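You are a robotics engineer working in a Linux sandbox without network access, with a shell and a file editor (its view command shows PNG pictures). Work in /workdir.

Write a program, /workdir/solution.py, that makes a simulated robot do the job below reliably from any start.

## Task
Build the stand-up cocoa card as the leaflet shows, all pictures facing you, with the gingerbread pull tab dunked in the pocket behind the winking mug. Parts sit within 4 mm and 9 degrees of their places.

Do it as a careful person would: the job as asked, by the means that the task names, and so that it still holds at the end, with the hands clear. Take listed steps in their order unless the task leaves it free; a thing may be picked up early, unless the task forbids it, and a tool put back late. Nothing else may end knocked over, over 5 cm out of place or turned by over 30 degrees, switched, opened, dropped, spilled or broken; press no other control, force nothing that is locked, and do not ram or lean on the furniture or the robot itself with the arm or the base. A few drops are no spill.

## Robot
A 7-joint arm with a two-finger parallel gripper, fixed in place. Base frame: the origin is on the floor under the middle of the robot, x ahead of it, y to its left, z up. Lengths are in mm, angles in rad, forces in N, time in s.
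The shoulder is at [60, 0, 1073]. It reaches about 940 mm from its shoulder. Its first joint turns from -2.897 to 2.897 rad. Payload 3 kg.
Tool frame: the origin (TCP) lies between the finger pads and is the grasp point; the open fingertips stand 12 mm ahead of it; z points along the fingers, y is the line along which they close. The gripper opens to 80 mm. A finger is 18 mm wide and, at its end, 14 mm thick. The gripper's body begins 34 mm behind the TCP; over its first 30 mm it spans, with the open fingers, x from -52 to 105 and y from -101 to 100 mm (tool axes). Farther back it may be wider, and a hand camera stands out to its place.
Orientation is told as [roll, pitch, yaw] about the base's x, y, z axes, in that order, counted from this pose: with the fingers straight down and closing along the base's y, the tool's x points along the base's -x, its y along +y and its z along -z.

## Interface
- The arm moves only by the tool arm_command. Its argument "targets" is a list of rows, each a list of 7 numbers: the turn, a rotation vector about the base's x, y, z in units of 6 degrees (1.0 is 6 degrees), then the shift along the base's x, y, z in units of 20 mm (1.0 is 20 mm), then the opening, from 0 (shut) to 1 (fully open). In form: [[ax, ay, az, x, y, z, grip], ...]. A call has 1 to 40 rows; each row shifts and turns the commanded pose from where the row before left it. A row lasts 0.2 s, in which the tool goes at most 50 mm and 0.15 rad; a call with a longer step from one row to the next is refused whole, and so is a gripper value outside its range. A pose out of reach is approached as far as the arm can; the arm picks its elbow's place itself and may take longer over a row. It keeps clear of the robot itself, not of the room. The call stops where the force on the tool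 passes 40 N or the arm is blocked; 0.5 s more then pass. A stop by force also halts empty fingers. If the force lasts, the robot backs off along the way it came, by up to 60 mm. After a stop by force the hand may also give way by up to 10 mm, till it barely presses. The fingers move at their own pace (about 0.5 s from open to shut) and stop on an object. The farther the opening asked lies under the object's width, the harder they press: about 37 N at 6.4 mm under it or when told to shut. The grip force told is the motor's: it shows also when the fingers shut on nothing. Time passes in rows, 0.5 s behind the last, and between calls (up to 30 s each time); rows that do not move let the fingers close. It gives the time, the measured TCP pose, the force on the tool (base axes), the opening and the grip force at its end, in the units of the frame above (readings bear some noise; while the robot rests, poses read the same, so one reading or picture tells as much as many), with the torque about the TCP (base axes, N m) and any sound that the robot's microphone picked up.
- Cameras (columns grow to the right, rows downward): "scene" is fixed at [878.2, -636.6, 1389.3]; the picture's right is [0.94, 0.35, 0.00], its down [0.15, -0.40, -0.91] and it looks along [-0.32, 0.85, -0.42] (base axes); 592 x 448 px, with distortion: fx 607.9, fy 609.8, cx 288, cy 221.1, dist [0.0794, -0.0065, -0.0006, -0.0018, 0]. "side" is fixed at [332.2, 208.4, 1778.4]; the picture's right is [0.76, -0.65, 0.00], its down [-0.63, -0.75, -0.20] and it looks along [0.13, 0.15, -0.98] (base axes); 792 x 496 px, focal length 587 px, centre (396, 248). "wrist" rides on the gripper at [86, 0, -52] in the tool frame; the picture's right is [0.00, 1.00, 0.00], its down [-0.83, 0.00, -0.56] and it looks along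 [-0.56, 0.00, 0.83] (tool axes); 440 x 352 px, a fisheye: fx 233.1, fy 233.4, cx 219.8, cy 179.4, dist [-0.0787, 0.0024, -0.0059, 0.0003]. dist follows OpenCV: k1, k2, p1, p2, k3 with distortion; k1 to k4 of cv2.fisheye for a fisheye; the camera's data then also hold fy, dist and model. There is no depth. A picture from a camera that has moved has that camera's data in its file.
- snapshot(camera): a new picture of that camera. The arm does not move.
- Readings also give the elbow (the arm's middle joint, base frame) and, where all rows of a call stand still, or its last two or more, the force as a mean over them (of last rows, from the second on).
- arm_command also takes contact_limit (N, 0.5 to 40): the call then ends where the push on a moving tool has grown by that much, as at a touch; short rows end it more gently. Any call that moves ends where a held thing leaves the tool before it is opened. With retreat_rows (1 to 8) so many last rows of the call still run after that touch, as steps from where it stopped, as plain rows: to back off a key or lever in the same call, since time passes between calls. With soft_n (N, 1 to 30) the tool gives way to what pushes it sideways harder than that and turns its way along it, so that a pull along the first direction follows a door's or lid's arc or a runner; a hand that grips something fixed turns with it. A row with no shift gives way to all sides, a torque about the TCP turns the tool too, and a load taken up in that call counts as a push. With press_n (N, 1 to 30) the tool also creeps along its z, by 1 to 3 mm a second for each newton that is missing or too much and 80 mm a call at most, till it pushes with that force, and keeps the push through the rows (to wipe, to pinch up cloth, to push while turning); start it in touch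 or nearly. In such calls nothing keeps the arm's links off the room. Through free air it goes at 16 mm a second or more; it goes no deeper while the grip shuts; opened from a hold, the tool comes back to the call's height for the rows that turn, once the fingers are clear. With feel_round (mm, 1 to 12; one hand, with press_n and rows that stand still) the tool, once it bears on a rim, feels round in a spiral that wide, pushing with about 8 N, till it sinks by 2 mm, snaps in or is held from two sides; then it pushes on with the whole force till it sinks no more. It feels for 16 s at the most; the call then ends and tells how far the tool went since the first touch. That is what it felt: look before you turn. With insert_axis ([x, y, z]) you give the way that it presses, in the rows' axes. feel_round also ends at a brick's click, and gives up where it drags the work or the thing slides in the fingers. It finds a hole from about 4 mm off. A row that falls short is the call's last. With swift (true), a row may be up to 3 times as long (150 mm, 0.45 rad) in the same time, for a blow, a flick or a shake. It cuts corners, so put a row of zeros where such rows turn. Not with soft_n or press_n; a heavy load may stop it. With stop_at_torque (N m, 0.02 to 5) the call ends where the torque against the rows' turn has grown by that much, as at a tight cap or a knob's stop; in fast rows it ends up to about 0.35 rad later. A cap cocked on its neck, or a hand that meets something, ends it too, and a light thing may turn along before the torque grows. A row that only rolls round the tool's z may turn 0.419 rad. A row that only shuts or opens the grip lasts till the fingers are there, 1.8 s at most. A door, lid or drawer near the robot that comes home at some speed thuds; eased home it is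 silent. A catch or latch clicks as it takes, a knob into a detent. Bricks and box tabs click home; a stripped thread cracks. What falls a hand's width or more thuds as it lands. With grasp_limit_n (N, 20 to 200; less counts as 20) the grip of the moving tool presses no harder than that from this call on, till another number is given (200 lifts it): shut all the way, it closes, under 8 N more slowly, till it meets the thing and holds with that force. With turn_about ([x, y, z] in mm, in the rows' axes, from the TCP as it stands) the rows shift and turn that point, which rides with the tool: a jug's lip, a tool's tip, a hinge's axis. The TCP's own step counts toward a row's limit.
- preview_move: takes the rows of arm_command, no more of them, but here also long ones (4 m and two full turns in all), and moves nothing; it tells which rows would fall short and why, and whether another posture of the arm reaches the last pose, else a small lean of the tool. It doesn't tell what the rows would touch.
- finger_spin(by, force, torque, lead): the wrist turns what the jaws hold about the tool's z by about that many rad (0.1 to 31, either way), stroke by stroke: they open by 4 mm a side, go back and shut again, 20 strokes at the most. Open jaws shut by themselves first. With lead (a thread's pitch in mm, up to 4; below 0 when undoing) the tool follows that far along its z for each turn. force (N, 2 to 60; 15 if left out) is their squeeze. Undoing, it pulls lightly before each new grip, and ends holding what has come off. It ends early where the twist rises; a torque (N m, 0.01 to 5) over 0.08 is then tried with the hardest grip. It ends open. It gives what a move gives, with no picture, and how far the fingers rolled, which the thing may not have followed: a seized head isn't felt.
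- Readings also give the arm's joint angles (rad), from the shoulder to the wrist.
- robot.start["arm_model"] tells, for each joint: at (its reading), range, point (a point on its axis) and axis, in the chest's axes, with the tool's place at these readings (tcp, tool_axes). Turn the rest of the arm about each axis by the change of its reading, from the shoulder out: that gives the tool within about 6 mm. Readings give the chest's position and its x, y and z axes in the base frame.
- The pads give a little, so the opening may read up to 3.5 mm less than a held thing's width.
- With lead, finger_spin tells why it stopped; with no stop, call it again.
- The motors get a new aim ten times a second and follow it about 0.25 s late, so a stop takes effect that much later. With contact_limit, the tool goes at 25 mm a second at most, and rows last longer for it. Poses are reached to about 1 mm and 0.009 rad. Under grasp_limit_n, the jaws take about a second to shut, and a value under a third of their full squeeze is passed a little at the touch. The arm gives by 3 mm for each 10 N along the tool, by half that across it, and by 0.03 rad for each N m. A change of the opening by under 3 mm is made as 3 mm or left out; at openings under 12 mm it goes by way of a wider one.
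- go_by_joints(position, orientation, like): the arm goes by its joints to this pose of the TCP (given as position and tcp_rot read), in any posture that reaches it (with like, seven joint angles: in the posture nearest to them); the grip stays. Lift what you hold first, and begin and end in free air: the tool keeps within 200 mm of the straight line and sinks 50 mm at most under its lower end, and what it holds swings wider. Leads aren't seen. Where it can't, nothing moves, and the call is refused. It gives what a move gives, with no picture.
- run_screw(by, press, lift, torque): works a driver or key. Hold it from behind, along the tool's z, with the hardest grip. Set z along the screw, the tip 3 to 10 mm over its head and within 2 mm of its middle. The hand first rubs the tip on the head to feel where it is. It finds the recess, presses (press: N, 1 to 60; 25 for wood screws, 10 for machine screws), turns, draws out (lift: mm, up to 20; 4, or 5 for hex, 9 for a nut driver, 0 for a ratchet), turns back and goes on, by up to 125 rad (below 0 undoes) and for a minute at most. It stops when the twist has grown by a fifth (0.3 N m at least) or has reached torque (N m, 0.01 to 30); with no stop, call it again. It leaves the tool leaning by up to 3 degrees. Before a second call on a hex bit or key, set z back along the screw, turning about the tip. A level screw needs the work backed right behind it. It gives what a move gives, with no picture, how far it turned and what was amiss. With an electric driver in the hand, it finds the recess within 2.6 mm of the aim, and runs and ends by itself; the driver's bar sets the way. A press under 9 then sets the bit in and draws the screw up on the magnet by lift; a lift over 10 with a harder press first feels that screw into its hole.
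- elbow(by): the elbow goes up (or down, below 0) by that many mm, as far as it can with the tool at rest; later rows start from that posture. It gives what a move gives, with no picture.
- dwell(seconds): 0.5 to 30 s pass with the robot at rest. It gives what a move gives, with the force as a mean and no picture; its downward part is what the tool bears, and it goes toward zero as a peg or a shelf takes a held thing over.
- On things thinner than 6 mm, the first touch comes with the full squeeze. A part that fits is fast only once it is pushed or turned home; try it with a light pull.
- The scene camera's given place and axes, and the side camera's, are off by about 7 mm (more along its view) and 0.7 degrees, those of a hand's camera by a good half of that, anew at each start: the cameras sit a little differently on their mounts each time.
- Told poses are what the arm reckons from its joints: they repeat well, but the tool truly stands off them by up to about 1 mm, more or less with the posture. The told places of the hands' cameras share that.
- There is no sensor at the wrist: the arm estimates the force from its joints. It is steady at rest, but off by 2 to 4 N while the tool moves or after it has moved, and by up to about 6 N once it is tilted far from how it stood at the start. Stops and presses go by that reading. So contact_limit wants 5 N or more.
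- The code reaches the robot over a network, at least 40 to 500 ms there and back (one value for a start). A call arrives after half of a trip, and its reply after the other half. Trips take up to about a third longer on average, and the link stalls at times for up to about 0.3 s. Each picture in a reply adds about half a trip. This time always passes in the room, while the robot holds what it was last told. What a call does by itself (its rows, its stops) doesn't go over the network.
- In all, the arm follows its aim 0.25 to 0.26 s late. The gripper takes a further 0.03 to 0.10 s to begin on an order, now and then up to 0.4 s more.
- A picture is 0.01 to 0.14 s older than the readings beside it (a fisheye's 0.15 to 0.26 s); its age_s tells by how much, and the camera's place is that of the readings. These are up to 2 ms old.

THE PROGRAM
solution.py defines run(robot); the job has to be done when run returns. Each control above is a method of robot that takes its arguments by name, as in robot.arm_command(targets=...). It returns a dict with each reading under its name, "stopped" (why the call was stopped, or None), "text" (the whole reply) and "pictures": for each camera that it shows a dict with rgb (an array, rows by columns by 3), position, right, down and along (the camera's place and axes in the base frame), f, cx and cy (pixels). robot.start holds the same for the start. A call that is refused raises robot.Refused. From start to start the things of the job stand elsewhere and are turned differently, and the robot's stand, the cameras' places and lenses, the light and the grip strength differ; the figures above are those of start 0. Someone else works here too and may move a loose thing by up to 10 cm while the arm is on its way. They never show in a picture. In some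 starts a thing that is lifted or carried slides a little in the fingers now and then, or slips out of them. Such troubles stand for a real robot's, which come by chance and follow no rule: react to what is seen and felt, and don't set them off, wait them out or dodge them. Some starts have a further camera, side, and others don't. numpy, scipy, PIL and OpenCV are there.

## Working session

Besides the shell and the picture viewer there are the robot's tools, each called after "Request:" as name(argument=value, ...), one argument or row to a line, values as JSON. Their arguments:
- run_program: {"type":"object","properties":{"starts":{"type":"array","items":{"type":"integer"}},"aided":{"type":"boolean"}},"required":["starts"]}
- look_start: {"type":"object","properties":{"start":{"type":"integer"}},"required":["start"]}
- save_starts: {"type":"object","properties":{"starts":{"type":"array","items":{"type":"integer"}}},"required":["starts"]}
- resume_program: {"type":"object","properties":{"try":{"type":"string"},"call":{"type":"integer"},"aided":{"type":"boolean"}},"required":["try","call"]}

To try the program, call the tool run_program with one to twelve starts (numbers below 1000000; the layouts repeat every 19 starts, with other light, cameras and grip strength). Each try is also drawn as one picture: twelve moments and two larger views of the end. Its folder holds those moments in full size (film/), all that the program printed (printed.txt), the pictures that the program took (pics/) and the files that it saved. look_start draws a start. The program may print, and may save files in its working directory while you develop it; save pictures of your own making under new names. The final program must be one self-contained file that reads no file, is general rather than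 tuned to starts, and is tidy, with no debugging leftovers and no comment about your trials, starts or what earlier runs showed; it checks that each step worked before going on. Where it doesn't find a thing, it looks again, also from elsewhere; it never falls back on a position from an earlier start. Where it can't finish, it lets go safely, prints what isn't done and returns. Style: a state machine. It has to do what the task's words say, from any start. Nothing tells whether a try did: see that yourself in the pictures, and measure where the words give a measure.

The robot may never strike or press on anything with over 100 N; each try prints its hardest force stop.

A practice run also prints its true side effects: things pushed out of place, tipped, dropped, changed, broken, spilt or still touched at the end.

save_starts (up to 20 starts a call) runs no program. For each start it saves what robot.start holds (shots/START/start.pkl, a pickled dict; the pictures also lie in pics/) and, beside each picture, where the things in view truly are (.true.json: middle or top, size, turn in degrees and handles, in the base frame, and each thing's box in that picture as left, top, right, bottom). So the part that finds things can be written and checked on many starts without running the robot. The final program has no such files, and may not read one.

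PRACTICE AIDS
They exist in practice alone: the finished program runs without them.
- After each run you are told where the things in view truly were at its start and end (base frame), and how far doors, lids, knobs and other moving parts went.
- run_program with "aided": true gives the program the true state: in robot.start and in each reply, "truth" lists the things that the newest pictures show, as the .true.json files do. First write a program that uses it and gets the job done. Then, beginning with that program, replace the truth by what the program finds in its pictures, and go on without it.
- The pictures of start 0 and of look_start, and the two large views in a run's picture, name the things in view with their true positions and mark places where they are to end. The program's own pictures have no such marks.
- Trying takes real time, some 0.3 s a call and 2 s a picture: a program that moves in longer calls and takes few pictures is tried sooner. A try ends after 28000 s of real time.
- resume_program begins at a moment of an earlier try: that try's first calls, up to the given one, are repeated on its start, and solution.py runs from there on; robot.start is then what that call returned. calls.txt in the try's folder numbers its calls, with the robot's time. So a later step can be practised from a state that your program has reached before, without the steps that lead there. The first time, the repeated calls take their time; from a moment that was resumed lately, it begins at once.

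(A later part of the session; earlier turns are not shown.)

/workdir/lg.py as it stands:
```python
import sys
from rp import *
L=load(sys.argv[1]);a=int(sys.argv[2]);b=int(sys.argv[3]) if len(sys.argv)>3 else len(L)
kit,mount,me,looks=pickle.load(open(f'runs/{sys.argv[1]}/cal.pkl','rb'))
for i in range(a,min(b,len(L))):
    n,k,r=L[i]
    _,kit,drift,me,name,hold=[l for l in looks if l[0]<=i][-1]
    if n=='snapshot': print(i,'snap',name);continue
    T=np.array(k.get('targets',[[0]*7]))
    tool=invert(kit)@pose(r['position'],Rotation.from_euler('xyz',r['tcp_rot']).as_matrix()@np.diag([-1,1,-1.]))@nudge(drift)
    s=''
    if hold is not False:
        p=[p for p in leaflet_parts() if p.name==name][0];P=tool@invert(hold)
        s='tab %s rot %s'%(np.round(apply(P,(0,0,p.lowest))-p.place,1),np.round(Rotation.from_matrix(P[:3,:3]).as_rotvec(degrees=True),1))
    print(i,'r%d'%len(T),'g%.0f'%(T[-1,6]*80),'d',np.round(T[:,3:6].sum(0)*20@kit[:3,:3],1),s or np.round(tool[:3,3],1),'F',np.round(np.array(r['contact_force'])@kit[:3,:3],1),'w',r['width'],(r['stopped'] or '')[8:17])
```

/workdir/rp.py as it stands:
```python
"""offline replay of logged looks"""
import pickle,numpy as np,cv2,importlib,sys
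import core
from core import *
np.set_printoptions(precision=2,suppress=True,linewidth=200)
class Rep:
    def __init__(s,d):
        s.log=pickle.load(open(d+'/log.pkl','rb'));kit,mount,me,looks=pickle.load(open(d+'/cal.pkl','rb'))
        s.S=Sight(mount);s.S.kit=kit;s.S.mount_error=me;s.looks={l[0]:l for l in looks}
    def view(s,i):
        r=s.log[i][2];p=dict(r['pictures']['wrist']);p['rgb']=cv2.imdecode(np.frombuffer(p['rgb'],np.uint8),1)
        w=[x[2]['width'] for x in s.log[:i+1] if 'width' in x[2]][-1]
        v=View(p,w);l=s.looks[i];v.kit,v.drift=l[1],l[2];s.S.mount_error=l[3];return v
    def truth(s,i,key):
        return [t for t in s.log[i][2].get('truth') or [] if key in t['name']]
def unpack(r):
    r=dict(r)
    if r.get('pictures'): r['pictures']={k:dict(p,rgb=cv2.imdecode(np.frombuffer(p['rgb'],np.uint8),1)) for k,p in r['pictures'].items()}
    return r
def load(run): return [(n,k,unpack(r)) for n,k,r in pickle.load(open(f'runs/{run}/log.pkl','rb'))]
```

```bash
cd /workdir && ls && wc -l src/* && cat src/h_job.py
```

```text
ba.py
bak
bt.sh
build.py
cal4.pkl
cases.pkl
core.py
core_old.py
dev_ban.py
dev_bd.py
dev_cfg.py
dev_drag.py
dev_drop.py
dev_hang.py
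dev_ins.py
dev_log.py
dev_reh.py
dev_res.py
dev_roll.py
dev_shots.py
dev_strip.py
dev_survey.py
dev_trace.py
dev_wig.py
ds.py
ed.py
ends.py
exp5.py
fc.py
fcases
fm.pkl
fm.py
fm2.py
fm3.py
fm4.py
fmd
lg.py
lib.py
lm.py
m.png
mkres.py
om.py
ortho.py
ov.py
ov2.py
pics
poses.pkl
pt.py
rep.py
replay.py
rp.py
rt.sh
runs
shots
solution.py
src
start0
sv.pkl
sv.py
t1.py
t10.py
t11.py
t12.py
t13.py
t14.py
t15.py
t16.py
t17.py
t18.py
t19.py
t2.py
t20.py
t21.py
t22.py
t23.py
t24.py
t25.py
t26.py
t27.py
t28.py
t29.py
t3.py
t30.py
t31.py
t32.py
t33.py
t34.py
t35.py
t4.py
t5.py
t6.py
t7.py
t8.py
t9.py
tb.py
tr.sh
v
x1.py
x2.py
xlib.py
    18 src/a_head.py
   210 src/b_kit.py
   128 src/c_geom.py
   303 src/d_view.py
   133 src/e_parts.py
   180 src/e_stray.py
    55 src/f_arm.py
   306 src/g_plan.py
   729 src/h_job.py
  2062 total
# --------------------------------------------------------------------------------------------
# The job
# --------------------------------------------------------------------------------------------

class State(Enum):
    LOCATE = auto()     # find the kit
    SURVEY = auto()     # find the parts in their racks
    CHOOSE = auto()     # go on to the leaflet's next step
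    SPOT = auto()       # see that the part still stands in its rack
    TAKE = auto()       # draw it out of where it stands
    DRAW_NEAR = auto()  # pull the board a little nearer, if the part is out of reach
    CARRY = auto()      # bring it over its place
    PUT = auto()        # feel it into its slot
    DUNK = auto()       # dunk the pull tab in the mug's pocket
    TILT = auto()       # see that the backdrop leans forward
    HANG = auto()       # hang the banner on it
    CHECK = auto()      # see whether the part sits
    SEARCH = auto()     # look for a part that has fallen or isn't where it should be
    TOPPLE = auto()     # lay it flat, if it stands so that it can't be taken
    SLIDE = auto()      # slide it till its top stands out over the table's edge
    SCOOP = auto()      # take it there by its faces
    ROLL = auto()       # or, for the banner, tip it upright over the board's edge
    GIVE_UP = auto()    # leave the part and go on without it
    INSPECT = auto()    # look the whole card over
    LEAVE = auto()      # take the hand away
    HALT = auto()       # let go and stop, where the arm can't go on safely
    DONE = auto()


RECOVERIES = (State.TOPPLE, State.SLIDE, State.SCOOP, State.ROLL)


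class Stuck(Exception):
    """The step can't be done."""


class Astray(Exception):
    """The kit isn't where it was thought to be."""


class Bumped(Astray):
    """The hand has met something on its way."""


class Slipped(Exception):
    """The part has left the fingers."""


def fits(misfit):
    return misfit is not None and np.linalg.norm(misfit) < 3


class Job:
    def __init__(self, robot):
        self.arm = Arm(robot)
        self.sight = Sight(invert(self.arm.pose) @ View(robot.start["pictures"]["wrist"]).told)
        self.overviews = []         # the views from above that the kit was found in
        self.parts = leaflet_parts()
        self.named = {part.name: part for part in self.parts}
        self.backdrop = self.named["backdrop"]
        self.placed = []
        self.undone = {}            # why parts were given up, by their names
        self.part = self.goal = self.grip = None
        self.holding = False
        self.drift = np.zeros(6)    # how the tool truly stands off its told pose
        self.trim = np.eye(4)       # what an aim needs on top for the tool truly to get there
        self.tries = Counter()
        self.after_locating = State.SURVEY
        self.headroom = 0.0         # the least height to travel at
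        self.likely = None          # the pose that a lost part is expected in
        self.shaken = False         # whether something has fallen since the last step
        self.table_edge = None      # the v of the table's front edge

    def attempt(self, what, limit):
        """Counts a try at something. Gives the number of tries before it."""
        self.tries[what] += 1
        if self.tries[what] > limit:
            raise Stuck(f"{what} didn't work in {limit} tries")
        return self.tries[what] - 1

    # ---- what is where -------------------------------------------------------------------

    @property
    def here(self):
        return invert(self.sight.kit) @ self.arm.pose @ nudge(self.drift)

    @property
    def held(self):
        """The pose of the part in the fingers."""
        return self.here @ invert(self.grip.hold)

    @property
    def cargo(self):
        """The blocks round what is in the fingers."""
        return [self.part.block(self.held)] if self.holding else []

    @property
    def waiting(self):
        return [part for part in self.parts if part not in self.placed and part.name not in self.undone]

    @property
    def rolls(self):
        """Whether the lying part would roll over if it were slid off the board."""
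        return self.part.rides and apply(self.part.pose, self.part.middle)[1] > BOARD[2]

    def standing(self, *without):
        without += (self.part,) * self.holding
        return [part for part in self.parts if part.foot is not None and part not in without]

    def room(self, *without):
        return Room(self.arm, self.sight.kit, self.standing(*without))

    def holds(self, part):
        return abs(self.arm.width - part.thickness + 0.4) < 1.3

    def home(self, height, aside=(0, 0, 0)):
        """The tool's pose with the held part so high above its goal, along its lean."""
        home = self.part.pose_at(self.goal, self.grip.put_lean)
        return shifted(home @ self.grip.hold, home[:3, 2] * height + aside)

    @property
    def left(self):
        """How far the held part still has to go down."""
        return (self.here - self.home(0))[2, 3]

    def mouth(self):
        """How far the slot or edge that the part has to meet lies off the straight way to its goal."""
        part, host = self.part, self.named.get(self.part.host)
        leading = apply(self.home(part.sunk) @ invert(self.grip.hold), (0, 0, part.lowest))
        if host is None:
            return (self.goal - leading - (0, 0.3, 0)) * (0, 1, 0)
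        if part.rides:
            return (apply(host.pose, (0, 0, host.height)) - leading) * (0, 1, 0)
        return (apply(host.pose, (0, host.faces[1], host.pocket[1][1])) - leading) * (1, 1, 0)

    # ---- moving --------------------------------------------------------------------------

    def go(self, target, opening=None, **options):
        """Goes straight to a pose. Tells whether nothing stopped the tool."""
        arrived = self.arm.move(self.sight.kit @ target @ self.trim, opening, **options)
        if self.holding and not self.holds(self.part):
            raise Slipped
        return arrived

    def shift(self, by, **options):
        aim = invert(self.sight.kit) @ self.arm.aim @ invert(self.trim)
        return self.go(shifted(aim, by), **options)

    def travel(self, target, opening=None, passing=False):
        """Goes over everything to a pose, or in passing only above it. The opening changes on the way."""
        self.trim, self.drift = np.eye(4), np.zeros(6)
        if abs(hand_yaw(target) - hand_yaw(self.here)) > 150:
            self.travel(hand_pose(blend(self.here, target, 0.5)[:3, 3], yaw=-90), passing=True)
        start = invert(self.sight.kit) @ self.arm.aim
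        load = (self.part, self.grip.hold) if self.holding else ()
        way = self.room().way(start, target, max(self.arm.width, opening or 0), self.headroom, *load)
        for waypoint, previous in zip(way[:2] if passing else way, [start] + way):
            if np.abs(waypoint - previous).max() > 0.02 or waypoint is way[1]:
                if not self.go(waypoint, None if waypoint is way[0] else opening, rest=1):
                    raise Bumped

    def align(self, target, point=(0, 0, 0)):
        """Brings a point that rides with the tool to where it is when the tool is at the target."""
        for gain in (1.0, 0.6, 0.5, 0.5):
            miss = np.abs(apply(self.here, point) - apply(target, point))
            if (miss < (0.8, 0.4, 1.2)).all():
                break
            self.trim = blend(self.trim, invert(self.here) @ invert(self.sight.kit) @ self.arm.aim, gain)
            self.go(target, rest=1)

    def straddle(self, part, grip):
        """Lowers the open fingers round a standing part. Tells whether they met nothing."""
        stance = part.stance(grip.take_lean)
        tool = stance @ grip.hold
        hover = shifted(tool, stance[:3, 2] * (part.height - grip.hold[2, 3] + 22))
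        self.travel(hover, taking_opening(part, grip.take_lean))
        self.note_lean(self.look(), part)
        self.align(hover)
        if not self.go(tool, pace=4, contact_limit=7):
            self.go(hover, pace=6)
            return False
        self.align(tool)
        return True

    def pinch(self):
        """Shuts the fingers, gently on a hollow part. Tells whether they have the part."""
        self.arm.set_grip(0, grasp_limit_n=20 if self.part.thickness > 2 else 200)
        return self.holds(self.part)

    def withdraw(self, part, grip):
        """Opens the fingers and lifts them clear of a standing part."""
        self.holding = False
        self.arm.set_grip(max(self.arm.opening, part.thickness + 9))
        self.shift((0, 0, part.height - grip.hold[2, 3] + 26), pace=8)

    def steady(self, part, lean):
        """Brings a standing part to a lean, with the fingers loosely round it."""
        room = self.room(part)
        grip = room.plan_grip(part, part.foot)
        if grip is None or not self.straddle(part, grip):
            return
        tool = room.reachable(pose((part.stance(lean) @ grip.hold)[:3, 3], self.here[:3, :3]))
        self.go(tool, pace=3, rest=1)
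        self.align(tool)
        askew = abs(np.arcsin(tool[2, 1]) + np.radians(lean))
        self.arm.set_grip(part.thickness + 1.5 + 17 * askew)
        part.lean = lean
        self.withdraw(part, grip)

    def straighten(self, part, lean, play, tries=3):
        """Steadies a standing part till its top is within some mm of where it is at this lean.

        Tells whether it is.
        """
        while abs(np.radians(part.lean - lean)) * part.height > play:
            if not tries:
                return False
            self.steady(part, lean)
            self.look_from_above(part)
            tries -= 1
        return True

    def stroke(self, stroke):
        """Does a stroke, and gives the move that the hand made in it."""
        start, press = stroke.poses[0], stroke.press
        hover = shifted(start, max(45 - start[2, 3], 20) * UP)
        self.travel(hover, stroke.opening)
        self.look()
        self.align(hover)
        touched = not self.go(shifted(start, -8 * press * UP), pace=2, contact_limit=5)
        begin = self.here
        for tool in stroke.poses if touched == press else []:
            if press:
                lift = min(max((begin - start)[2, 3], -1.5), (begin - tool)[2, 3])
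                tool = shifted(tool, (lift - 2.7) * UP)
            if not self.go(tool, pace=2.5, spin=0.05, contact_limit=stroke.force):
                break
            if stroke.exact:
                self.align(tool)
        move = self.here @ invert(begin)
        self.shift(20 * UP, pace=5)
        return move

    def lose(self, likely):
        """Forgets where the part stands, to look for it round a likely pose."""
        self.holding, self.part.foot, self.likely, self.shaken = False, None, likely, True
        return State.SEARCH

    def missed(self):
        """The state in which to look anew for a part that the fingers have missed."""
        if self.part.loose is not None:
            return self.lose(self.part.pose)
        return State.CHECK if np.linalg.norm(self.part.foot - self.goal) < 25 else State.SPOT

    def let_go(self, lean):
        """Leaves the held part at its goal, at this lean."""
        part, grip = self.part, self.grip
        self.holding = False
        part.stand(self.goal, lean)
        back = (part.pose @ grip.hold - self.home(0))[1, 3]
        if abs(back) > 0.5:
            self.arm.set_grip(part.thickness + 3.5)
            self.shift((0, back + np.sign(back), 0), pace=2, rest=1)
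        self.withdraw(part, grip)

    # ---- looking -------------------------------------------------------------------------

    def look(self):
        """A view from where the tool stands, fitted to the kit."""
        view = self.arm.view()
        view.screens = grown([part.block(part.pose) for part in self.standing()] + self.cargo, 2)
        u, v, _ = self.here[:3, 3]
        if not self.sight.follow(view, at_base=abs(u) < 150 and v > -100):
            raise Astray
        self.drift = view.drift
        return view

    def look_from(self, tool, opening, backwards=(0, 0, 5)):
        """A view from a pose, or from as little farther back as leaves the hand room."""
        room = self.room()
        tool = room.reachable(tool)
        while room.hand_clearance(tool, opening) < 11:
            tool = room.reachable(shifted(tool, backwards))
        self.travel(tool, opening)
        return self.look()

    def look_from_front(self, u, v, z):
        return self.look_from(hand_pose((u, v - 15, z), lean=15, yaw=-90), 80, (0, -3, 5))

    def look_from_above(self, part):
        self.note_lean(self.look_from(hand_pose(part.foot + (-15, -8, part.height + 28)), 40), part)

    def look_round(self, spot):
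        """Views of a spot from four sides, from higher than the lost part could stand."""
        around = ground(np.add(spot[:2], mesh([-60, 0, 60], [-60, 0, 60]))).max()
        above = np.array([spot[0], max(spot[1], BOARD[2] - 20), around + self.part.height + 70])
        yaws = sorted((0, -60, -120, -180), reverse=bool(hand_yaw(self.here) > -90))
        return [self.look_from(hand_pose(above + 20 * turn("z", yaw)[:, 0], yaw=yaw), 80) for yaw in yaws]

    def note_lean(self, view, part):
        lean = None if part.rides or part.loose is not None else measure_lean(self.sight, view, part, self.cargo)
        if lean is not None:
            part.lean = lean
        if part.portrait is not None:
            learn_face(self.sight, part)
            part.portrait = None

    def misfit(self, view, part):
        """How far the part's print is off its place in a view from the front; None if not seen."""
        if part.rides:
            host = self.named[part.host]
            part.foot[1], part.lean = apply(host.pose, (0, 0.4, host.height - 6))[1], host.lean
        blocks = [other.block(other.pose) for other in self.standing(part)]
        (du, dz), score = match_face(self.sight, view, part, blocks)
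        misfit = np.array([du, 0, dz])
< truncated lines 427-540 >
...lean)
        grip.hold = shifted(grip.hold, (invert(gripped) @ self.here - grip.hold)[:3, 3] * (1, 0, 1))
        self.holding = True
        if self.shift(gripped[:3, 2] * (part.sunk + 8), pace=2.5, contact_limit=8):
            return State.CARRY
        self.go(gripped @ grip.hold, pace=2, contact_limit=8)
        self.withdraw(part, grip)
        part.most_lean = np.clip(grip.take_lean - 1, 2, part.most_lean)
        return State.TAKE if part.loose is None else self.lose(part.pose)

    def draw_near(self):
        self.attempt("bringing the board within reach", 2)
        stroke = self.room().plan_draw(self.part)
        if stroke is None:
            raise Stuck("it is out of reach")
        self.stroke(stroke)
        self.after_locating = State.TAKE
        return State.LOCATE

    def carry(self):
        """Goes along a free lane rather than over the other parts, and to the base from its front."""
        over = self.home(self.part.sunk + 9, self.mouth())
        u, v, z = self.here[:3, 3]
        passed = [part for part in self.standing() if 150 < part.foot[0] * np.sign(u) < abs(u) + 40]
        lane = np.clip(min([v] + [part.foot[1] - 0.6 * (part.foot[2] + part.height) for part in passed]), *LANES)
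        stops = [(u, lane, self.here), (np.clip(u, -135, 135), lane, self.here), (over[0, 3], LANES[1], over)]
        if self.part is not self.backdrop:
            for u, v, tool in stops[0 if abs(u) > 135 else 2:]:
                self.travel(pose((u, v, self.here[2, 3]), tool[:3, :3]), passing=True)
        self.travel(over)
        return State.TILT if self.part.rides else State.DUNK if self.part.host else State.PUT

    def put(self):
        part, grip = self.part, self.grip
        before = self.attempt(f"putting in the {part.name}", 6)
        self.look()
        aside = self.mouth() + ((0, 0, 0), (0, 0, 0), (0, -1.5, 0), (0, 1.5, 0), (2, 0, 0), (-2, 0, 0))[before]
        over = self.home(part.sunk + 9, aside)
        self.align(over, apply(invert(grip.hold), (0, 0, part.lowest)))
        self.go(self.home(-2, aside), pace=1.5, contact_limit=5)
        touch = self.left
        if touch > 0.4 * part.sunk:
            self.arm.feel_in(-(self.sight.kit @ self.held)[:3, 2])
        if self.left < max(0.65 * part.sunk, touch - 6):
            self.let_go(4.0 if part is self.backdrop else 0.0)
            return State.CHECK
        self.go(shifted(self.here, (0, 0, part.sunk + 9 - self.left)), pace=3, rest=1)
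        # It may have slid in the fingers; a touch beside the slot tells how low it hangs.
        beside = aside - (0, 6, 0)
        self.go(self.home(part.sunk + 9, beside), rest=1)
        self.go(self.home(part.sunk - 5, beside), pace=1.5, contact_limit=5)
        grip.hold = shifted(grip.hold, (0, 0, self.left - part.sunk))
        self.go(self.home(part.sunk + 9, beside), pace=3)
        self.go(self.home(part.sunk + 9, self.mouth()), rest=1)
        return State.PUT

    def dunk(self):
        """Lowers the pull tab behind the mug, draws it against the mug's back, and lets that guide it in."""
        part = self.part
        before = self.attempt("dunking the pull tab", 6)
        self.look()
        tip = apply(invert(self.grip.hold), (0, 0, part.lowest))
        behind = self.mouth() + ((0, 2, -2)[before % 3], -1, 0)
        self.align(self.home(part.sunk + 9, behind), tip)
        if not self.go(self.home(part.sunk + 3.5, behind), pace=1.5, contact_limit=5):
            self.shift(4 * UP, pace=2, rest=1)
        height = self.left
        against = (behind[0], self.goal[1] - 2 - apply(self.home(height), tip)[1], 0)
        self.go(self.home(height, against), pace=2, rest=1)
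        if self.go(self.home(height - 8, against), pace=1.5, contact_limit=5):
            self.go(self.home(-2, (behind[0], 1, 0)), pace=1.5, contact_limit=8)
        if self.left < height - 13:
            self.let_go(0.0)
            return State.CHECK
        self.go(self.home(height + 6, against), pace=3, rest=1)
        self.go(self.home(height + 6, behind), rest=1)
        return State.DUNK

    def tilt(self):
        """Looks from ahead whether the backdrop leans forward. If not, draws it so with the held banner."""
        self.go(self.home(27, (0, -25, 0)), rest=1)
        self.note_lean(self.look(), self.backdrop)
        if self.backdrop.lean > 3.3:
            return State.HANG
        self.attempt("leaning the backdrop", 8)
        behind, ahead = (0, 17, 0), (0, -3, 0)
        for height, aside in ((27, behind), (14, behind), (14, ahead), (27, ahead)):
            self.go(self.home(height, aside), pace=3, contact_limit=6)
        self.backdrop.lean = 6.0
        return State.TILT

    def hang(self):
        """Hooks the banner's longer front over the backdrop, lets that lean on it, and lowers it."""
        part = self.part
        before = self.attempt("hanging the banner", 6)
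        self.go(self.home(part.sunk + 9, self.mouth()), rest=1)
        self.look()
        ahead, against = self.mouth() - (0, (1.8, 0.7, 3)[before % 3], 0), self.mouth() + (0, 4, 0)
        self.align(self.home(part.sunk + 9, ahead), apply(invert(self.grip.hold), (0, 0, 0)))
        self.go(self.home(9, ahead), pace=1.5, contact_limit=5)
        touch = max(self.left, 12.3)    # there its shorter back meets the backdrop's top
        self.go(self.home(touch + 2.5, ahead), pace=2, rest=1)
        self.go(self.home(touch + 2.5, against), pace=2, rest=1)
        self.go(self.home(-1, against), pace=1.5, contact_limit=6)
        if self.left < max(6.5, touch - 9.5):
            upright = self.home(self.left + 0.5)
            self.go(upright, pace=1.5, rest=1)
            self.align(upright)
            if not self.shift(-7 * UP, pace=1, contact_limit=7):    # the backdrop bears it
                self.go(upright, rest=1)
                self.backdrop.lean = 0.0
                part.stand(self.goal)
                self.withdraw(part, self.grip)
                return State.CHECK
        self.shift((part.sunk + 9 - self.left) * UP, pace=4, rest=1)
        return State.TILT

    def check(self):
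        part = self.part
        self.arm.set_grip(24)
        self.note_lean(self.look(), part)
        if part.rides:
            self.look_from_above(self.backdrop)
        misfit = self.measure_misfit(part)
        if not fits(misfit):
            self.attempt(f"seating the {part.name}", 4)
            if misfit is None:
                return self.lose(part.pose)
            part.stand(part.foot + misfit, part.lean)
            return State.TAKE
        if part is self.backdrop:
            self.straighten(part, 5.0, 2.5)     # leaning forward, it is ready for the banner
        elif part.host is None:
            self.straighten(part, 0.0, 6)
        self.placed.append(part)
        return State.CHOOSE

    def search(self):
        """Looks round where the part was last, then all over the board, and decides how to take it."""
        part, part.foot = self.part, None
        self.attempt(f"picking up the {part.name}", 24)
        expected = apply(self.likely, part.middle)
        elsewhere = sorted(mesh([-260, -90, 90, 260], [-150, 0], [0]).reshape(-1, 3),
                           key=lambda spot: np.linalg.norm(spot - expected))
        for spot in [expected] + elsewhere:
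            views = self.look_round(spot)
            where, evidence = find_loose(Scene(self.sight, views, self.standing()), part, spot, self.likely)
            if evidence > (0.2 if part.apart(where, self.likely) < 12 else 0.75):
                break
        else:
            raise Stuck("it fell and wasn't found")
        middle = apply(where, part.middle)
        if np.linalg.norm((middle - spot)[:2]) > 50:
            return self.lose(where)
        part.lie(where)
        if part.apart(where, pose(self.goal)) < 3:
            part.stand(self.goal, part.lean)
            return State.CHECK
        if abs(part.lean) < 40:
            return State.TAKE if where[2, 2] > 0.7 else State.TOPPLE
        if self.rolls:
            return State.ROLL if self.room(part).plan_roll(part) else State.SLIDE
        over_table = [view for view in views if self.sight.camera(view)[1, 3] > APRON[2] + 10]
        self.table_edge = find_table_edge(self.sight, over_table, middle[0]) if spot[1] < -125 else None
        askew, shift = self.to_brink()
        ready = shift is not None and abs(askew) < 10 and shift[0] < 15 and -2.5 < shift[1] < 4
        return State.SCOOP if ready else State.SLIDE

    def topple(self):
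        stroke = self.room(self.part).plan_topple(self.part)
        if stroke is None:
            raise Stuck("it fell where the hand has no room")
        return self.lose(self.stroke(stroke) @ self.part.pose)

    def slide(self):
        """Draws the part out into the open, turns its top towards the table's edge, and draws it there."""
        part, room, stroke = self.part, self.room(self.part), None
        middle = apply(part.pose, part.middle)
        askew, shift = self.to_brink()
        on_table = shift is not None and middle[1] < BOARD[2]
        if self.rolls:
            askew, shift = askew - np.copysign(180, askew), None
        if shift is None or abs(askew) > 9:
            place, widest = CLEARING, 70
            if on_table:    # a short part has room to turn between the table's edge and the board
                inset, widest = (13, 21) if part.height < 60 else (20, 70)
                place = np.clip(middle[0], -60, 60), self.table_edge + inset
            shift = np.r_[place - middle[:2], 0]
            if np.linalg.norm(shift) < 40 and abs(part.lean) > 70:
                stroke = room.plan_twist(part, shift, askew, widest)
        elif shift[1] < -25:
            shift[1] += 4   # it may skid as it drops off the board
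        stroke = stroke or room.plan_drag(part, shift)
        if stroke is None and not on_table:
            stroke = room.plan_drag(part, unit(shift) * 30, step=15)
        if stroke is None:
            raise Stuck("it fell where the hand has no room")
        return self.lose(self.stroke(stroke) @ part.pose)

    def scoop(self):
        """Puts one finger under the overhanging top, lifts that till the part lies along it, and grips."""
        part, lying, opening = self.part, self.part.pose, self.part.thickness + 28
        rotation = hand_pose((0, 0, 0), lean=60, yaw=-180)[:3, :3]
        _, across, along = rotation.T
        top, tail = apply(lying, [part.handle, (0, np.mean(part.faces), part.lowest)])
        depth = min((self.table_edge - top[1] + 2) / along[1], 28 if part.pocket else 19)   # onto its thick part
        under = pose(top - (part.thickness / 2 + 3) * UP + across * opening / 2 + along * (depth - FINGERTIP), rotation)
        self.travel(shifted(under, (0, -35, 60)), opening)
        self.go(shifted(under, (0, -35, 0)), pace=10)
        if not self.go(under, pace=2, contact_limit=5):
            self.shift((0, -1.5, 0))
        depth += (self.here - under)[1, 3] / along[1]
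        rise = (tail - top)[2] - (part.height - part.lowest) * along[2] + 4 - across[2] * (opening - part.thickness) / 2
        self.shift(rise * UP, pace=2, contact_limit=8)
        if not self.pinch():
            self.arm.set_grip(opening)
            self.shift(-rise * UP, pace=2, contact_limit=5)
            self.shift((0, -35, 0), pace=3)
            return self.lose(lying)
        raised = Rotation.align_vectors([across], [lying[:3, 1] * np.sign(lying[2, 1])])[0].as_matrix() @ lying[:3, :3]
        self.grip = Grip(pose(part.handle + (FINGERTIP - depth) * UP, raised.T @ rotation), 0.0, 0.0)
        self.holding = True
        self.shift(50 * UP, pace=6)
        return State.CARRY

    def roll(self):
        part, lying = self.part, self.part.pose
        for stroke in self.room(part).plan_roll(part):
            self.stroke(stroke)
        foot = (apply(lying, part.middle)[0], BOARD[2] - part.thickness / 2, BOARD[4])
        part.lie(pose(foot, turn("z", 0 if lying[2, 1] < 0 else 180)))
        return State.TAKE

    def give_up(self):
        """Sets a held part down in the clearing."""
        if self.holding:
            self.travel(pose((*CLEARING, 40)) @ self.grip.hold)
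            self.shift(-45 * UP, pace=2, contact_limit=5)
            self.withdraw(self.part, self.grip)
            self.part.lie(self.held @ pose(-26 * UP))
        return State.CHOOSE

    def inspect(self):
        """Sets the backdrop upright and looks whether every part still sits."""
        self.part = None
        if self.backdrop in self.placed:
            self.look_from_above(self.backdrop)
            if not self.straighten(self.backdrop, 0.0, 3, tries=8):
                self.undone[self.backdrop.name] = "it doesn't stay upright"
        views = [self.look_from_front(u, -10, 150) for u in (-70, 0, 70)]
        for part in self.placed:
            view = min(views, key=lambda view: abs(self.sight.camera(view)[0, 3] - part.foot[0]))
            if not fits(self.misfit(view, part)) and not fits(self.measure_misfit(part)):
                self.undone[part.name] = "it wasn't seen to sit at its place"
        return State.LEAVE

    def leave(self):
        self.travel(hand_pose((*CLEARING, 230)), 40)
        return State.DONE

    def halt(self):
        arm = self.arm
        if self.holding:
            arm.move(shifted(arm.aim, -200 * UP), pace=5, contact_limit=5)
            arm.set_grip(self.part.thickness + 12)
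        arm.move(shifted(arm.aim, max(arm.robot.start["position"][2] - arm.aim[2, 3], 0) * UP), pace=10)
        self.undone.update({part.name: "the arm couldn't go on safely" for part in self.waiting})
        return State.DONE

    def step(self, state):
        """Does what a state asks, and gives the next one."""
        try:
            if state in RECOVERIES and self.part is self.backdrop:
                raise Stuck("it fell, and dragging so large a sheet would knock the other parts out")
            return getattr(self, state.name.lower())()
        except Slipped:
            return self.lose(self.held) if self.part in self.waiting else State.CHOOSE
        except Astray as trouble:
            if isinstance(trouble, Bumped):
                self.tries["bumps"] += 1
                self.headroom = self.here[2, 3] + 40
            if self.holding and state is not State.GIVE_UP:
                state = State.CARRY
            self.after_locating = State.SEARCH if state in RECOVERIES else state
            return State.HALT if self.tries["bumps"] > 2 else State.LOCATE
        except Stuck as reason:
            if state is State.LOCATE:
                return State.HALT
            self.undone[self.part.name] = reason
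            return State.GIVE_UP

    def run(self):
        state = State.LOCATE
        while state is not State.DONE:
            state = self.step(state)
        for name, reason in self.undone.items():
            print(f"Not done: the {name} ({reason}).")


def run(robot):
    Job(robot).run()
```

```bash
cd /workdir && python3 lg.py 054_start14 105 118; echo ------; python3 lg.py 054_start12 152 162
```

```text
105 snap winking mug
106 r10 g80 d [-8.  17.1  0. ] [ -19.9 -156.   118.4] F [ 1.6 -0.5  0.5] w 79.7 
107 snap winking mug
108 r15 g80 d [10.9 -1.   0. ] [ -10.8 -154.7  118.3] F [ 0.4 -1.3  1.5] w 79.7 
109 r12 g36 d [10.2 -1.1  0. ] [  -0.1 -155.5  118.6] F [ 1.1 -0.6  1.4] w 35.6 
110 r4 g36 d [  0.   0. -73.] [   0.  -156.2   45.5] F [ 1.9 -2.2  1. ] w 35.6 
111 snap winking mug
112 r2 g36 d [-4.4  1.6 -0.4] [  -0.2 -155.9   45.5] F [ 2.5  0.2 -0.2] w 35.6 
113 r17 g36 d [  0.    0.  -32.3] [  -0.7 -155.8   22.1] F [ 1.6 -1.6  2.6] w 35.6 in row 14
114 r2 g36 d [-0.2 -0.5 -2.7] [  -0.7 -155.4   22. ] F [ 1.  -3.4  6.4] w 35.6 
115 r3 g36 d [ 0.2 -0.7  0. ] [  -0.3 -156.6   22.2] F [ 1.4 -2.5  5.9] w 35.6 in row 3:
116 r4 g36 d [ 0.  0. 20.] [  -0.6 -156.6   41.1] F [ 0.5 -0.4 -0.2] w 35.6 
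117 r4 g36 d [ 0.   0.  76.2] [   0.1 -157.   118.1] F [ 0.3 -1.4 -1.4] w 35.6 
------
152 r10 g36 d [ 17.8 -59.6   0. ] [  51.2 -272.9  118.9] F [-0.8  1.  -1.1] w 36.1 
153 r3 g36 d [  0.    0.  -59.6] [  50.8 -273.5   58.8] F [ 0.2  1.1 -0.9] w 36.1 
154 r6 g36 d [  0.   0. -60.] [  51.3 -272.7   -1.2] F [-1.1  0.8  0.1] w 36.1 
155 r18 g36 d [ 0. 35.  0.] [  51.1 -240.5   -1.6] F [-0.6 -1.1  0. ] w 36.1 in row 18
156 r1 g36 d [ 0.  -1.5 -0. ] [  51.  -241.6   -1.4] F [-0.6 -0.1 -1.4] w 36.1 
157 r10 g36 d [ 0.  -0.  19.4] [  51.2 -242.    18. ] F [ 0.   0.6 -1.5] w 36.1 
158 r4 g0 d [0. 0. 0.] [  50.9 -244.1   17.6] F [ 0.8 -2.7 -1.4] w 5.7 
159 r4 g36 d [0. 0. 0.] [  51.  -244.2   17.8] F [ 0.1  1.8 -1.7] w 35.7 
160 r10 g36 d [  0.   -0.  -19.4] [  51.1 -241.5   -1.6] F [-0.5  1.2 -0.1] w 35.7 
161 r12 g36 d [ -0. -35.  -0.] [  51.5 -278.2   -0.8] F [-1.   0.6 -2.2] w 35.7 
```

```bash
cd /workdir && ls runs/054_start14 && sed -n 112,120p runs/054_start14/calls.txt | cut -c1-400; grep -n -i "92" runs/054_start14/printed.txt | head; cat lg.py; cat dev_log.py; cat dev_strip.py; cat dev_cfg.py
```

```text
cal.pkl
calls.txt
film
film.png
found.pkl
log.pkl
pics
printed.txt
solution.py
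trace.txt
112 205.2 s arm_command
113 208.7 s arm_command
114 209.7 s arm_command
115 210.8 s arm_command
116 212.2 s arm_command
117 213.7 s arm_command
118 215.1 s arm_command
119 215.3 s snapshot
120 218.1 s arm_command
15:  File "solution.py", line 1925, in search
import sys
from rp import *
L=load(sys.argv[1]);a=int(sys.argv[2]);b=int(sys.argv[3]) if len(sys.argv)>3 else len(L)
kit,mount,me,looks=pickle.load(open(f'runs/{sys.argv[1]}/cal.pkl','rb'))
for i in range(a,min(b,len(L))):
    n,k,r=L[i]
    _,kit,drift,me,name,hold=[l for l in looks if l[0]<=i][-1]
    if n=='snapshot': print(i,'snap',name);continue
    T=np.array(k.get('targets',[[0]*7]))
    tool=invert(kit)@pose(r['position'],Rotation.from_euler('xyz',r['tcp_rot']).as_matrix()@np.diag([-1,1,-1.]))@nudge(drift)
    s=''
    if hold is not False:
        p=[p for p in leaflet_parts() if p.name==name][0];P=tool@invert(hold)
        s='tab %s rot %s'%(np.round(apply(P,(0,0,p.lowest))-p.place,1),np.round(Rotation.from_matrix(P[:3,:3]).as_rotvec(degrees=True),1))
    print(i,'r%d'%len(T),'g%.0f'%(T[-1,6]*80),'d',np.round(T[:,3:6].sum(0)*20@kit[:3,:3],1),s or np.round(tool[:3,3],1),'F',np.round(np.array(r['contact_force'])@kit[:3,:3],1),'w',r['width'],(r['stopped'] or '')[8:17])
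import pickle as _pickle, traceback as _tb
np.set_printoptions(precision=2,suppress=True,linewidth=200)
class _Log:
    def __init__(s,robot):
        s._r=robot;s.looks=[];s.found=[];s.agr=[];s.Refused=robot.Refused;s.start=robot.start;s.log=[('start',{},s._pack(robot.start))];s.truth=robot.start.get('truth')
    def _pack(s,r):
        r=dict(r)
        if r.get('pictures'): r['pictures']={k:dict(p,rgb=cv2.imencode('.png',np.asarray(p['rgb'],np.uint8))[1].tobytes()) for k,p in r['pictures'].items()}
        return r
    def __getattr__(s,n):
        f=getattr(s._r,n)
        def g(**k):
            r=f(**k);s.log.append((n,k,s._pack(r)))
            if 'truth' in r and n=='snapshot': s.truth=r['truth']
            return r
        return g
_run=run
def run(robot):
    global LOG
    LOG=r=_Log(robot)
    try: _run(r)
    except Exception: print(_tb.format_exc())
    S=r.job.sight;_pickle.dump((S.kit,S.mount,S.mount_error,r.looks),open('cal.pkl','wb'))
    _pickle.dump(r.found,open('found.pkl','wb'))
    _pickle.dump(r.log,open('log.pkl','wb'))
import random
def _strip():
    def only(s):
        if 'rng' not in LOG.__dict__:
            LOG.rng=random.Random(int(sum(LOG.start['position'])*10)+SEED);LOG.only=set(PICK(LOG.rng));LOG.pick=set(LOG.only)
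        return [p for k,p in enumerate(s.parts) if k in LOG.only and p not in s.placed and p.name not in s.undone]
    Job.waiting=property(only)
    carry=Job.carry
    def c(self):
        k=self.parts.index(self.part)
        if k not in LOG.pick: return carry(self)
        LOG.n=LOG.__dict__.get('n',0)+1;self.tries.clear()
        if LOG.n%REP==0: LOG.pick.discard(k)
        r=LOG.rng;p=self.part
        yaw=r.uniform(-125,-55);tip=r.choice(TIPS)*14
        P=pose((r.uniform(-20,80),r.choice(VS),-11+9.5+6),turn('z',yaw if hand_yaw(pose()@self.grip.hold)>-90 else -yaw)@turn('x',tip))
        self.travel(P@self.grip.hold);self.arm.set_grip(70);self.holding=False;self.shift(60*UP)
        print('DROPPED',p.name,'%.0f'%yaw,tip)
        return self.lose(P)
    Job.carry=c
    Job.inspect=lambda s:State.LEAVE
_strip()
SEED=2;PICK=lambda r:[9];REP=3;TIPS=[-1];VS=[-216,-170]
```

```bash
cd /workdir && cat src/b_kit.py src/f_arm.py
```

```text
# --------------------------------------------------------------------------------------------
# The kit's make. Blocks are (u from, u to, v from, v to, z from, z to).
# --------------------------------------------------------------------------------------------

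BOARD = (-389.2, 389.2, -194.5, 114.5, -11, 0)
APRON = (-430, 430, -238, 155, -11, -11)    # the table round the board
TIERS = [(-114.5, 114.5, -51.2, -24.5, 0, 14), (-114.5, 114.5, -24.5, 2.4, 0, 28),
         (-114.5, 114.5, 2.4, 51.2, 0, 42)]
BRACKETS = [(u - 14, u + 14, v - 14, v + 14, 0, 7) for u in (-113, 113) for v in (-49, 49)]
CARD_RACKS = [(-375, -155, -161.2, -138.8, 0, 13), (-375, -155, -81.2, -58.8, 0, 13),
              (155, 375, -96.2, -73.8, 0, 13), (155, 375, -161.2, -138.8, 0, 13)]
BACKDROP_RACK = (-375, -145, 23.8, 46.2, 0, 13)
BANNER_STAND = (200, 300, -5, 15, 0, 5.4)
BANNER_BLADE = (200, 300, 4, 6, 0, 40)
FIXTURES = np.array(TIERS + BRACKETS + CARD_RACKS + [BACKDROP_RACK, BANNER_STAND, BANNER_BLADE])
LANES = (-178, -114)        # the v of the free lanes before and between the card racks
CLEARING = (0.0, -158.0)    # the middle of the free board before the base

# The base's slots: the middle (u, v, z) and half of the length.
SLOTS = [(-72, -38, 14, 6.1), (-4, -38, 14, 6.2), (68, -38, 14, 7.2),
         (-97, -11, 28, 6.3), (-48, -11, 28, 9), (20, -11, 28, 9), (100, -11, 28, 6.3),
         (-80, 16, 42, 12), (-12, 16, 42, 12), (56, 16, 42, 12), (97, 16, 42, 6.2),
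         (-70, 43, 42, 15), (70, 43, 42, 15)]

# The shares of red and of green in each printed colour.
COLOURS = {"red": (0.68, 0.16), "pink": (0.54, 0.24), "brown": (0.51, 0.31), "green": (0.38, 0.47),
           "blue": (0.15, 0.39), "pale": (0.38, 0.34), "dull": (0.44, 0.30)}


@dataclass(eq=False)
class Part:
    """A flat part. Its own frame has its origin at the middle of the shoulder it stands on."""
    name: str
    place: tuple                # where the leaflet puts the shoulder
    outline: list               # (u, z) corners
    spots: list                 # (colour, u, z) of the print, to tell the part by
    shoulder: float             # half of the width just above the shoulder
    sunk: float = 9.5           # how deep it goes into, or over, what holds it
    pivot: float = -4.7         # the height about which it rocks there
    most_lean: float = 5.0      # the most that it may be leaned there without jamming
    host: str = None            # the part that holds it, if the base doesn't
    faces: tuple = (-1, 1)      # v of its front and back where it is gripped
    pocket: list = None         # the outline of a pocket on its back
    foot: np.ndarray = None     # where the shoulder is now
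    lean: float = 0.0           # degrees, top towards the viewer
    loose: np.ndarray = None    # its pose, if it was found out of its seat
    portrait: object = None     # the view that it was found in, till its lean there is known
    face: tuple = None          # its print as that view shows it, and where it does

    def pose_at(self, foot, lean):
        pivot = np.array([0, 0, self.pivot])
        return pose(foot + pivot, turn("x", lean)) @ pose(-pivot)

    def stance(self, lean):
        """Its pose where it stands, rocked to a lean."""
        if self.loose is None:
            return self.pose_at(self.foot, lean)
        hinge, axis = apply(self.loose, (0, 0, self.lowest)), np.cross(self.loose[:3, 1], UP)
        swing = Rotation.from_rotvec(unit(axis) * np.radians(lean - self.lean)).as_matrix()
        return pose(hinge, swing) @ pose(-hinge) @ self.loose

    def stand(self, foot, lean=0.0):
        self.foot, self.lean, self.loose = np.array(foot, float), lean, None

    def lie(self, where):
        self.foot, self.lean, self.loose = where[:3, 3], np.degrees(np.arcsin(where[2, 1])), where

    @property
    def pose(self):
        return self.stance(self.lean)

    @property
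    def bounds(self):
        return np.min(self.outline, axis=0), np.max(self.outline, axis=0)

    @property
    def height(self):
        return self.bounds[1][1]

    @property
    def thickness(self):
        return self.faces[1] - self.faces[0]

    @property
    def sheet(self):
        """The v of its printed sheet."""
        return self.faces[0] + 1

    @property
    def lowest(self):
        """The z of its lowest edge."""
        return 0.0 if self.rides else -9.5

    @property
    def long(self):
        return self.shoulder > 20

    @property
    def rides(self):
        """Whether it sits over what holds it rather than in it."""
        return self.pivot > 0

    @property
    def tab(self):
        """Half of the width of what it has below its shoulder."""
        halves = [half for *place, half in SLOTS if tuple(place) == self.place]
        return 0.0 if self.long else (halves + [self.shoulder])[0]

    @property
    def middle(self):
        low, high = self.bounds
        return np.array([(low[0] + high[0]) / 2, 0, (self.lowest + high[1]) / 2])

    @property
    def handle(self):
        """The middle of its top edge."""
        points = self.spread(2)
        return np.array([points[points[:, 2] > self.height - 12, 0].mean(), np.mean(self.faces), self.height])

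    def covers(self, spots, outline=None):
        """Which of these (u, z) lie on the part, or within an outline on it."""
        low, high = self.bounds
        mask = np.zeros(np.ceil((high - low) * 2 + 3).astype(int)[::-1], np.uint8)
        cv2.fillPoly(mask, [np.round(((outline or self.outline) - low) * 2 + 1).astype(np.int32)], 1)
        cell = np.clip(np.round((spots - low) * 2 + 1), 0, np.array(mask.shape[::-1]) - 1)
        return mask[cell[..., 1].astype(int), cell[..., 0].astype(int)] > 0

    def solid(self, points):
        """Which of these points of its own frame lie on it or on its tab."""
        return np.where(points[:, 2] < 0, np.abs(points[:, 0]) < self.tab, self.covers(points[:, ::2]))

    def rim(self):
        """Points along the outline, in the part's frame."""
        corners = np.insert(np.array(self.outline, float), 1, 0, axis=1)
        return np.vstack([np.linspace(a, b, int(np.linalg.norm(b - a) / 2) + 1, endpoint=False)
                          for a, b in zip(corners, np.roll(corners, -1, axis=0))])

    def apart(self, one, other):
        """How far, at the most, a point of the part moves from one pose to the other."""
        return np.linalg.norm(apply(one, self.rim()) - apply(other, self.rim()), axis=1).max()

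    def spread(self, spacing):
        """Points evenly over its sheet, with the tab, in its own frame."""
        low, high = self.bounds
        points = mesh(np.arange(low[0] + spacing / 2, high[0], spacing), [self.sheet],
                      np.arange(self.lowest + spacing / 2, high[1], spacing)).reshape(-1, 3)
        return points[self.solid(points)]

    def points(self):
        """Points all over the part, in its own frame."""
        points = np.vstack([self.rim(), self.spread(8) * (1, 0, 1)])
        return np.vstack([points + (0, v, 0) for v in {self.sheet, self.faces[1] - 1}])

    def block(self, where):
        """A block round the part at a pose."""
        points = apply(where, self.points())
        return grown(np.column_stack([points.min(axis=0), points.max(axis=0)]), 1)[0]


def leaflet_parts():
    """The parts, in the order of the leaflet's steps."""
    def mirrored(right):
        return right + [(-u, z) for u, z in reversed(right)]

    figure = [(9, 0), (6, 12), (10, 15), (10, 19), (6, 21), (6.5, 26)]
    cane = [(9, 0), (9, 4), (4, 5), (4, 40), (1, 46), (-5, 48), (-11, 46), (-14, 39), (-10, 33),
            (-4, 33), (-4, 5), (-9, 4), (-9, 0)]
    cane_spots = [("pale", -6, 2), ("pale", 6, 2), ("dull", 0, 20), ("pink", -7, 42)]
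    mug = [(-19, 35), (-26, 31), (-26, 21), (-24, 16), (-18, 13), (-17, 4), (-14, 0), (14, 0), (19, 5)]
    return [
        Part("gingerbread man", (-72, -38, 14), mirrored(figure + [(3, 30)]),
             [("brown", -3, 9), ("brown", 3, 9), ("brown", -1, 25), ("brown", 2, 25)], 9),
        Part("tree biscuit", (-4, -38, 14),
             [(9, 0), (9, 4), (15, 10), (6, 26), (-2, 35), (-8, 26), (-12.5, 5), (-9, 4), (-9, 0)],
             [("green", 0, 9), ("green", -1, 15), ("green", -1, 20), ("brown", 9, 10)], 9),
        Part("gingerbread girl", (68, -38, 14), mirrored(figure + [(5, 32)]),
             [("brown", -3, 9), ("brown", 3, 9), ("pink", -1, 28.5), ("pink", 4, 28)], 9.8),
        Part("snowflake cup", (-48, -11, 28),
             [(11, 0), (11, 5), (19, 9), (21, 18), (15, 34), (8, 39), (-6, 41), (-17, 40), (-22, 35),
              (-20, 12), (-11, 2), (-11, 0)],
             [("red", -15, 20), ("red", 5, 18), ("red", 2, 9), ("brown", -10, 31)], 12),
        Part("marshmallow cup", (20, -11, 28),
             [(11, 0), (11, 5), (20, 9), (22, 18), (17, 34), (9, 39), (-6, 41), (-19, 40), (-24, 35),
              (-21, 12), (-11, 2), (-11, 0)],
             [("green", -14, 17), ("green", 6, 17), ("green", -3, 7), ("red", -4, 17)], 12),
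        Part("left candy cane", (-97, -11, 28), cane, cane_spots, 9),
        Part("right candy cane", (100, -11, 28), cane, cane_spots, 9),
        Part("cream topped mug", (-80, 16, 42),
             mug + [(19, 43), (4, 47), (-2, 56), (-8, 47), (-20, 41)],
             [("green", -8, 8), ("green", 8, 12), ("red", 6, 23), ("pale", -1, 42)], 15),
        Part("dotted mug", (-12, 16, 42), mug + [(19, 42), (10, 46), (-8, 47), (-18, 43)],
             [("blue", -6, 17), ("blue", 5, 17), ("blue", 0, 7), ("brown", 0, 36)], 15),
        Part("winking mug", (56, 16, 42), mug + [(20, 43), (10, 47), (-8, 48), (-19, 44)],
             [("red", -10, 10), ("red", 10, 10), ("red", 12, 28), ("brown", 0, 39)], 15,
             most_lean=2.0, faces=(-1, 7.2), pocket=mirrored([(14, 6), (14, 38)])),
        Part("pull tab", (56, 19.5, 57.5),
             mirrored([(8.5, 0), (8.5, 40), (10.4, 42), (10.4, 46), (8.5, 47.5), (8.5, 70)]),
             [("red", 0, 7), ("red", 0, 20), ("brown", 0, 41), ("brown", 0, 49)], 8.5,
             sunk=32, host="winking mug"),
        Part("speech bubble", (97, 16, 42),
             mirrored([(9, 0), (9, 4), (3, 5), (3, 46), (12, 47), (15, 52), (15, 66), (10, 70)]),
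             [("pale", 0, 14), ("pale", 0, 30), ("pale", -10, 62), ("pale", 10, 62)], 9),
        Part("backdrop", (0, 43, 42), mirrored([(114.3, 0), (114.3, 91.5)]),
             [("red", u, 12) for u in (-100, -50, 0, 50, 100)], 114.3),
        Part("banner", (-52, 43.4, 115.5), mirrored([(55, 0), (55, 20)]),
             [("dull", u, 3) for u in (-48, -24, 0, 24, 48)], 55,
             sunk=18, pivot=12, most_lean=6.0, host="backdrop", faces=(-3.5, 3.5)),
    ]


# --------------------------------------------------------------------------------------------
# The arm
# --------------------------------------------------------------------------------------------

class Arm:
    """Moves the tool in straight lines between poses of the base frame."""

    def __init__(self, robot):
        self.robot = robot
        self.reading = robot.start
        self.aim = self.pose
        self.opening = self.width
        self.shoulder = np.add(robot.start["chest position"], robot.start["arm_model"]["point"][1])

    @property
    def pose(self):
        rotation = Rotation.from_euler("xyz", self.reading["tcp_rot"]).as_matrix()
        return pose(self.reading["position"], rotation @ np.diag([-1.0, 1.0, -1.0]))

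    @property
    def width(self):
        return self.reading["width"]

    def move(self, target, opening=None, pace=35.0, spin=0.12, rest=0, **options):
        """Goes at pace mm and spin rad a row, then rests for some rows. Tells whether it got there."""
        if opening is not None:
            self.opening = opening
        swing = Rotation.from_matrix(target[:3, :3] @ self.aim[:3, :3].T).as_rotvec()
        shift = target[:3, 3] - self.aim[:3, 3]
        count = min(int(max(np.linalg.norm(shift) / pace, np.linalg.norm(swing) / spin)) + 1, 40 - rest)
        grip = min(self.opening / 80, 1.0)
        row = np.r_[np.degrees(swing) / 6 / count, shift / 20 / count, grip].tolist()
        self.reading = self.robot.arm_command(targets=[row] * count + [[0] * 6 + [grip]] * rest, **options)
        astray = not options and np.linalg.norm((self.pose - target)[:3, 3]) > 3
        self.aim = self.pose if self.reading["stopped"] or astray else target
        return not self.reading["stopped"]

    def feel_in(self, way):
        """Presses lightly along a way and feels round for an opening."""
        self.move(self.aim, rest=2, press_n=4, feel_round=3, insert_axis=np.asarray(way).tolist())
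        self.aim = self.pose

    def set_grip(self, opening, **options):
        self.move(self.aim, opening, rest=3, **options)

    def view(self, camera="wrist"):
        return View(self.robot.snapshot(camera=camera)["pictures"][camera], self.width)

    def slack(self, tool):
        """How many mm short of full stretch the arm is with the tool at this pose."""
        wrist = apply(tool, (0, 0, -207)) - self.shoulder
        along = wrist @ tool[:3, 2]
        return 719 - np.hypot(np.sqrt(wrist @ wrist - along ** 2) - 88, along)
```

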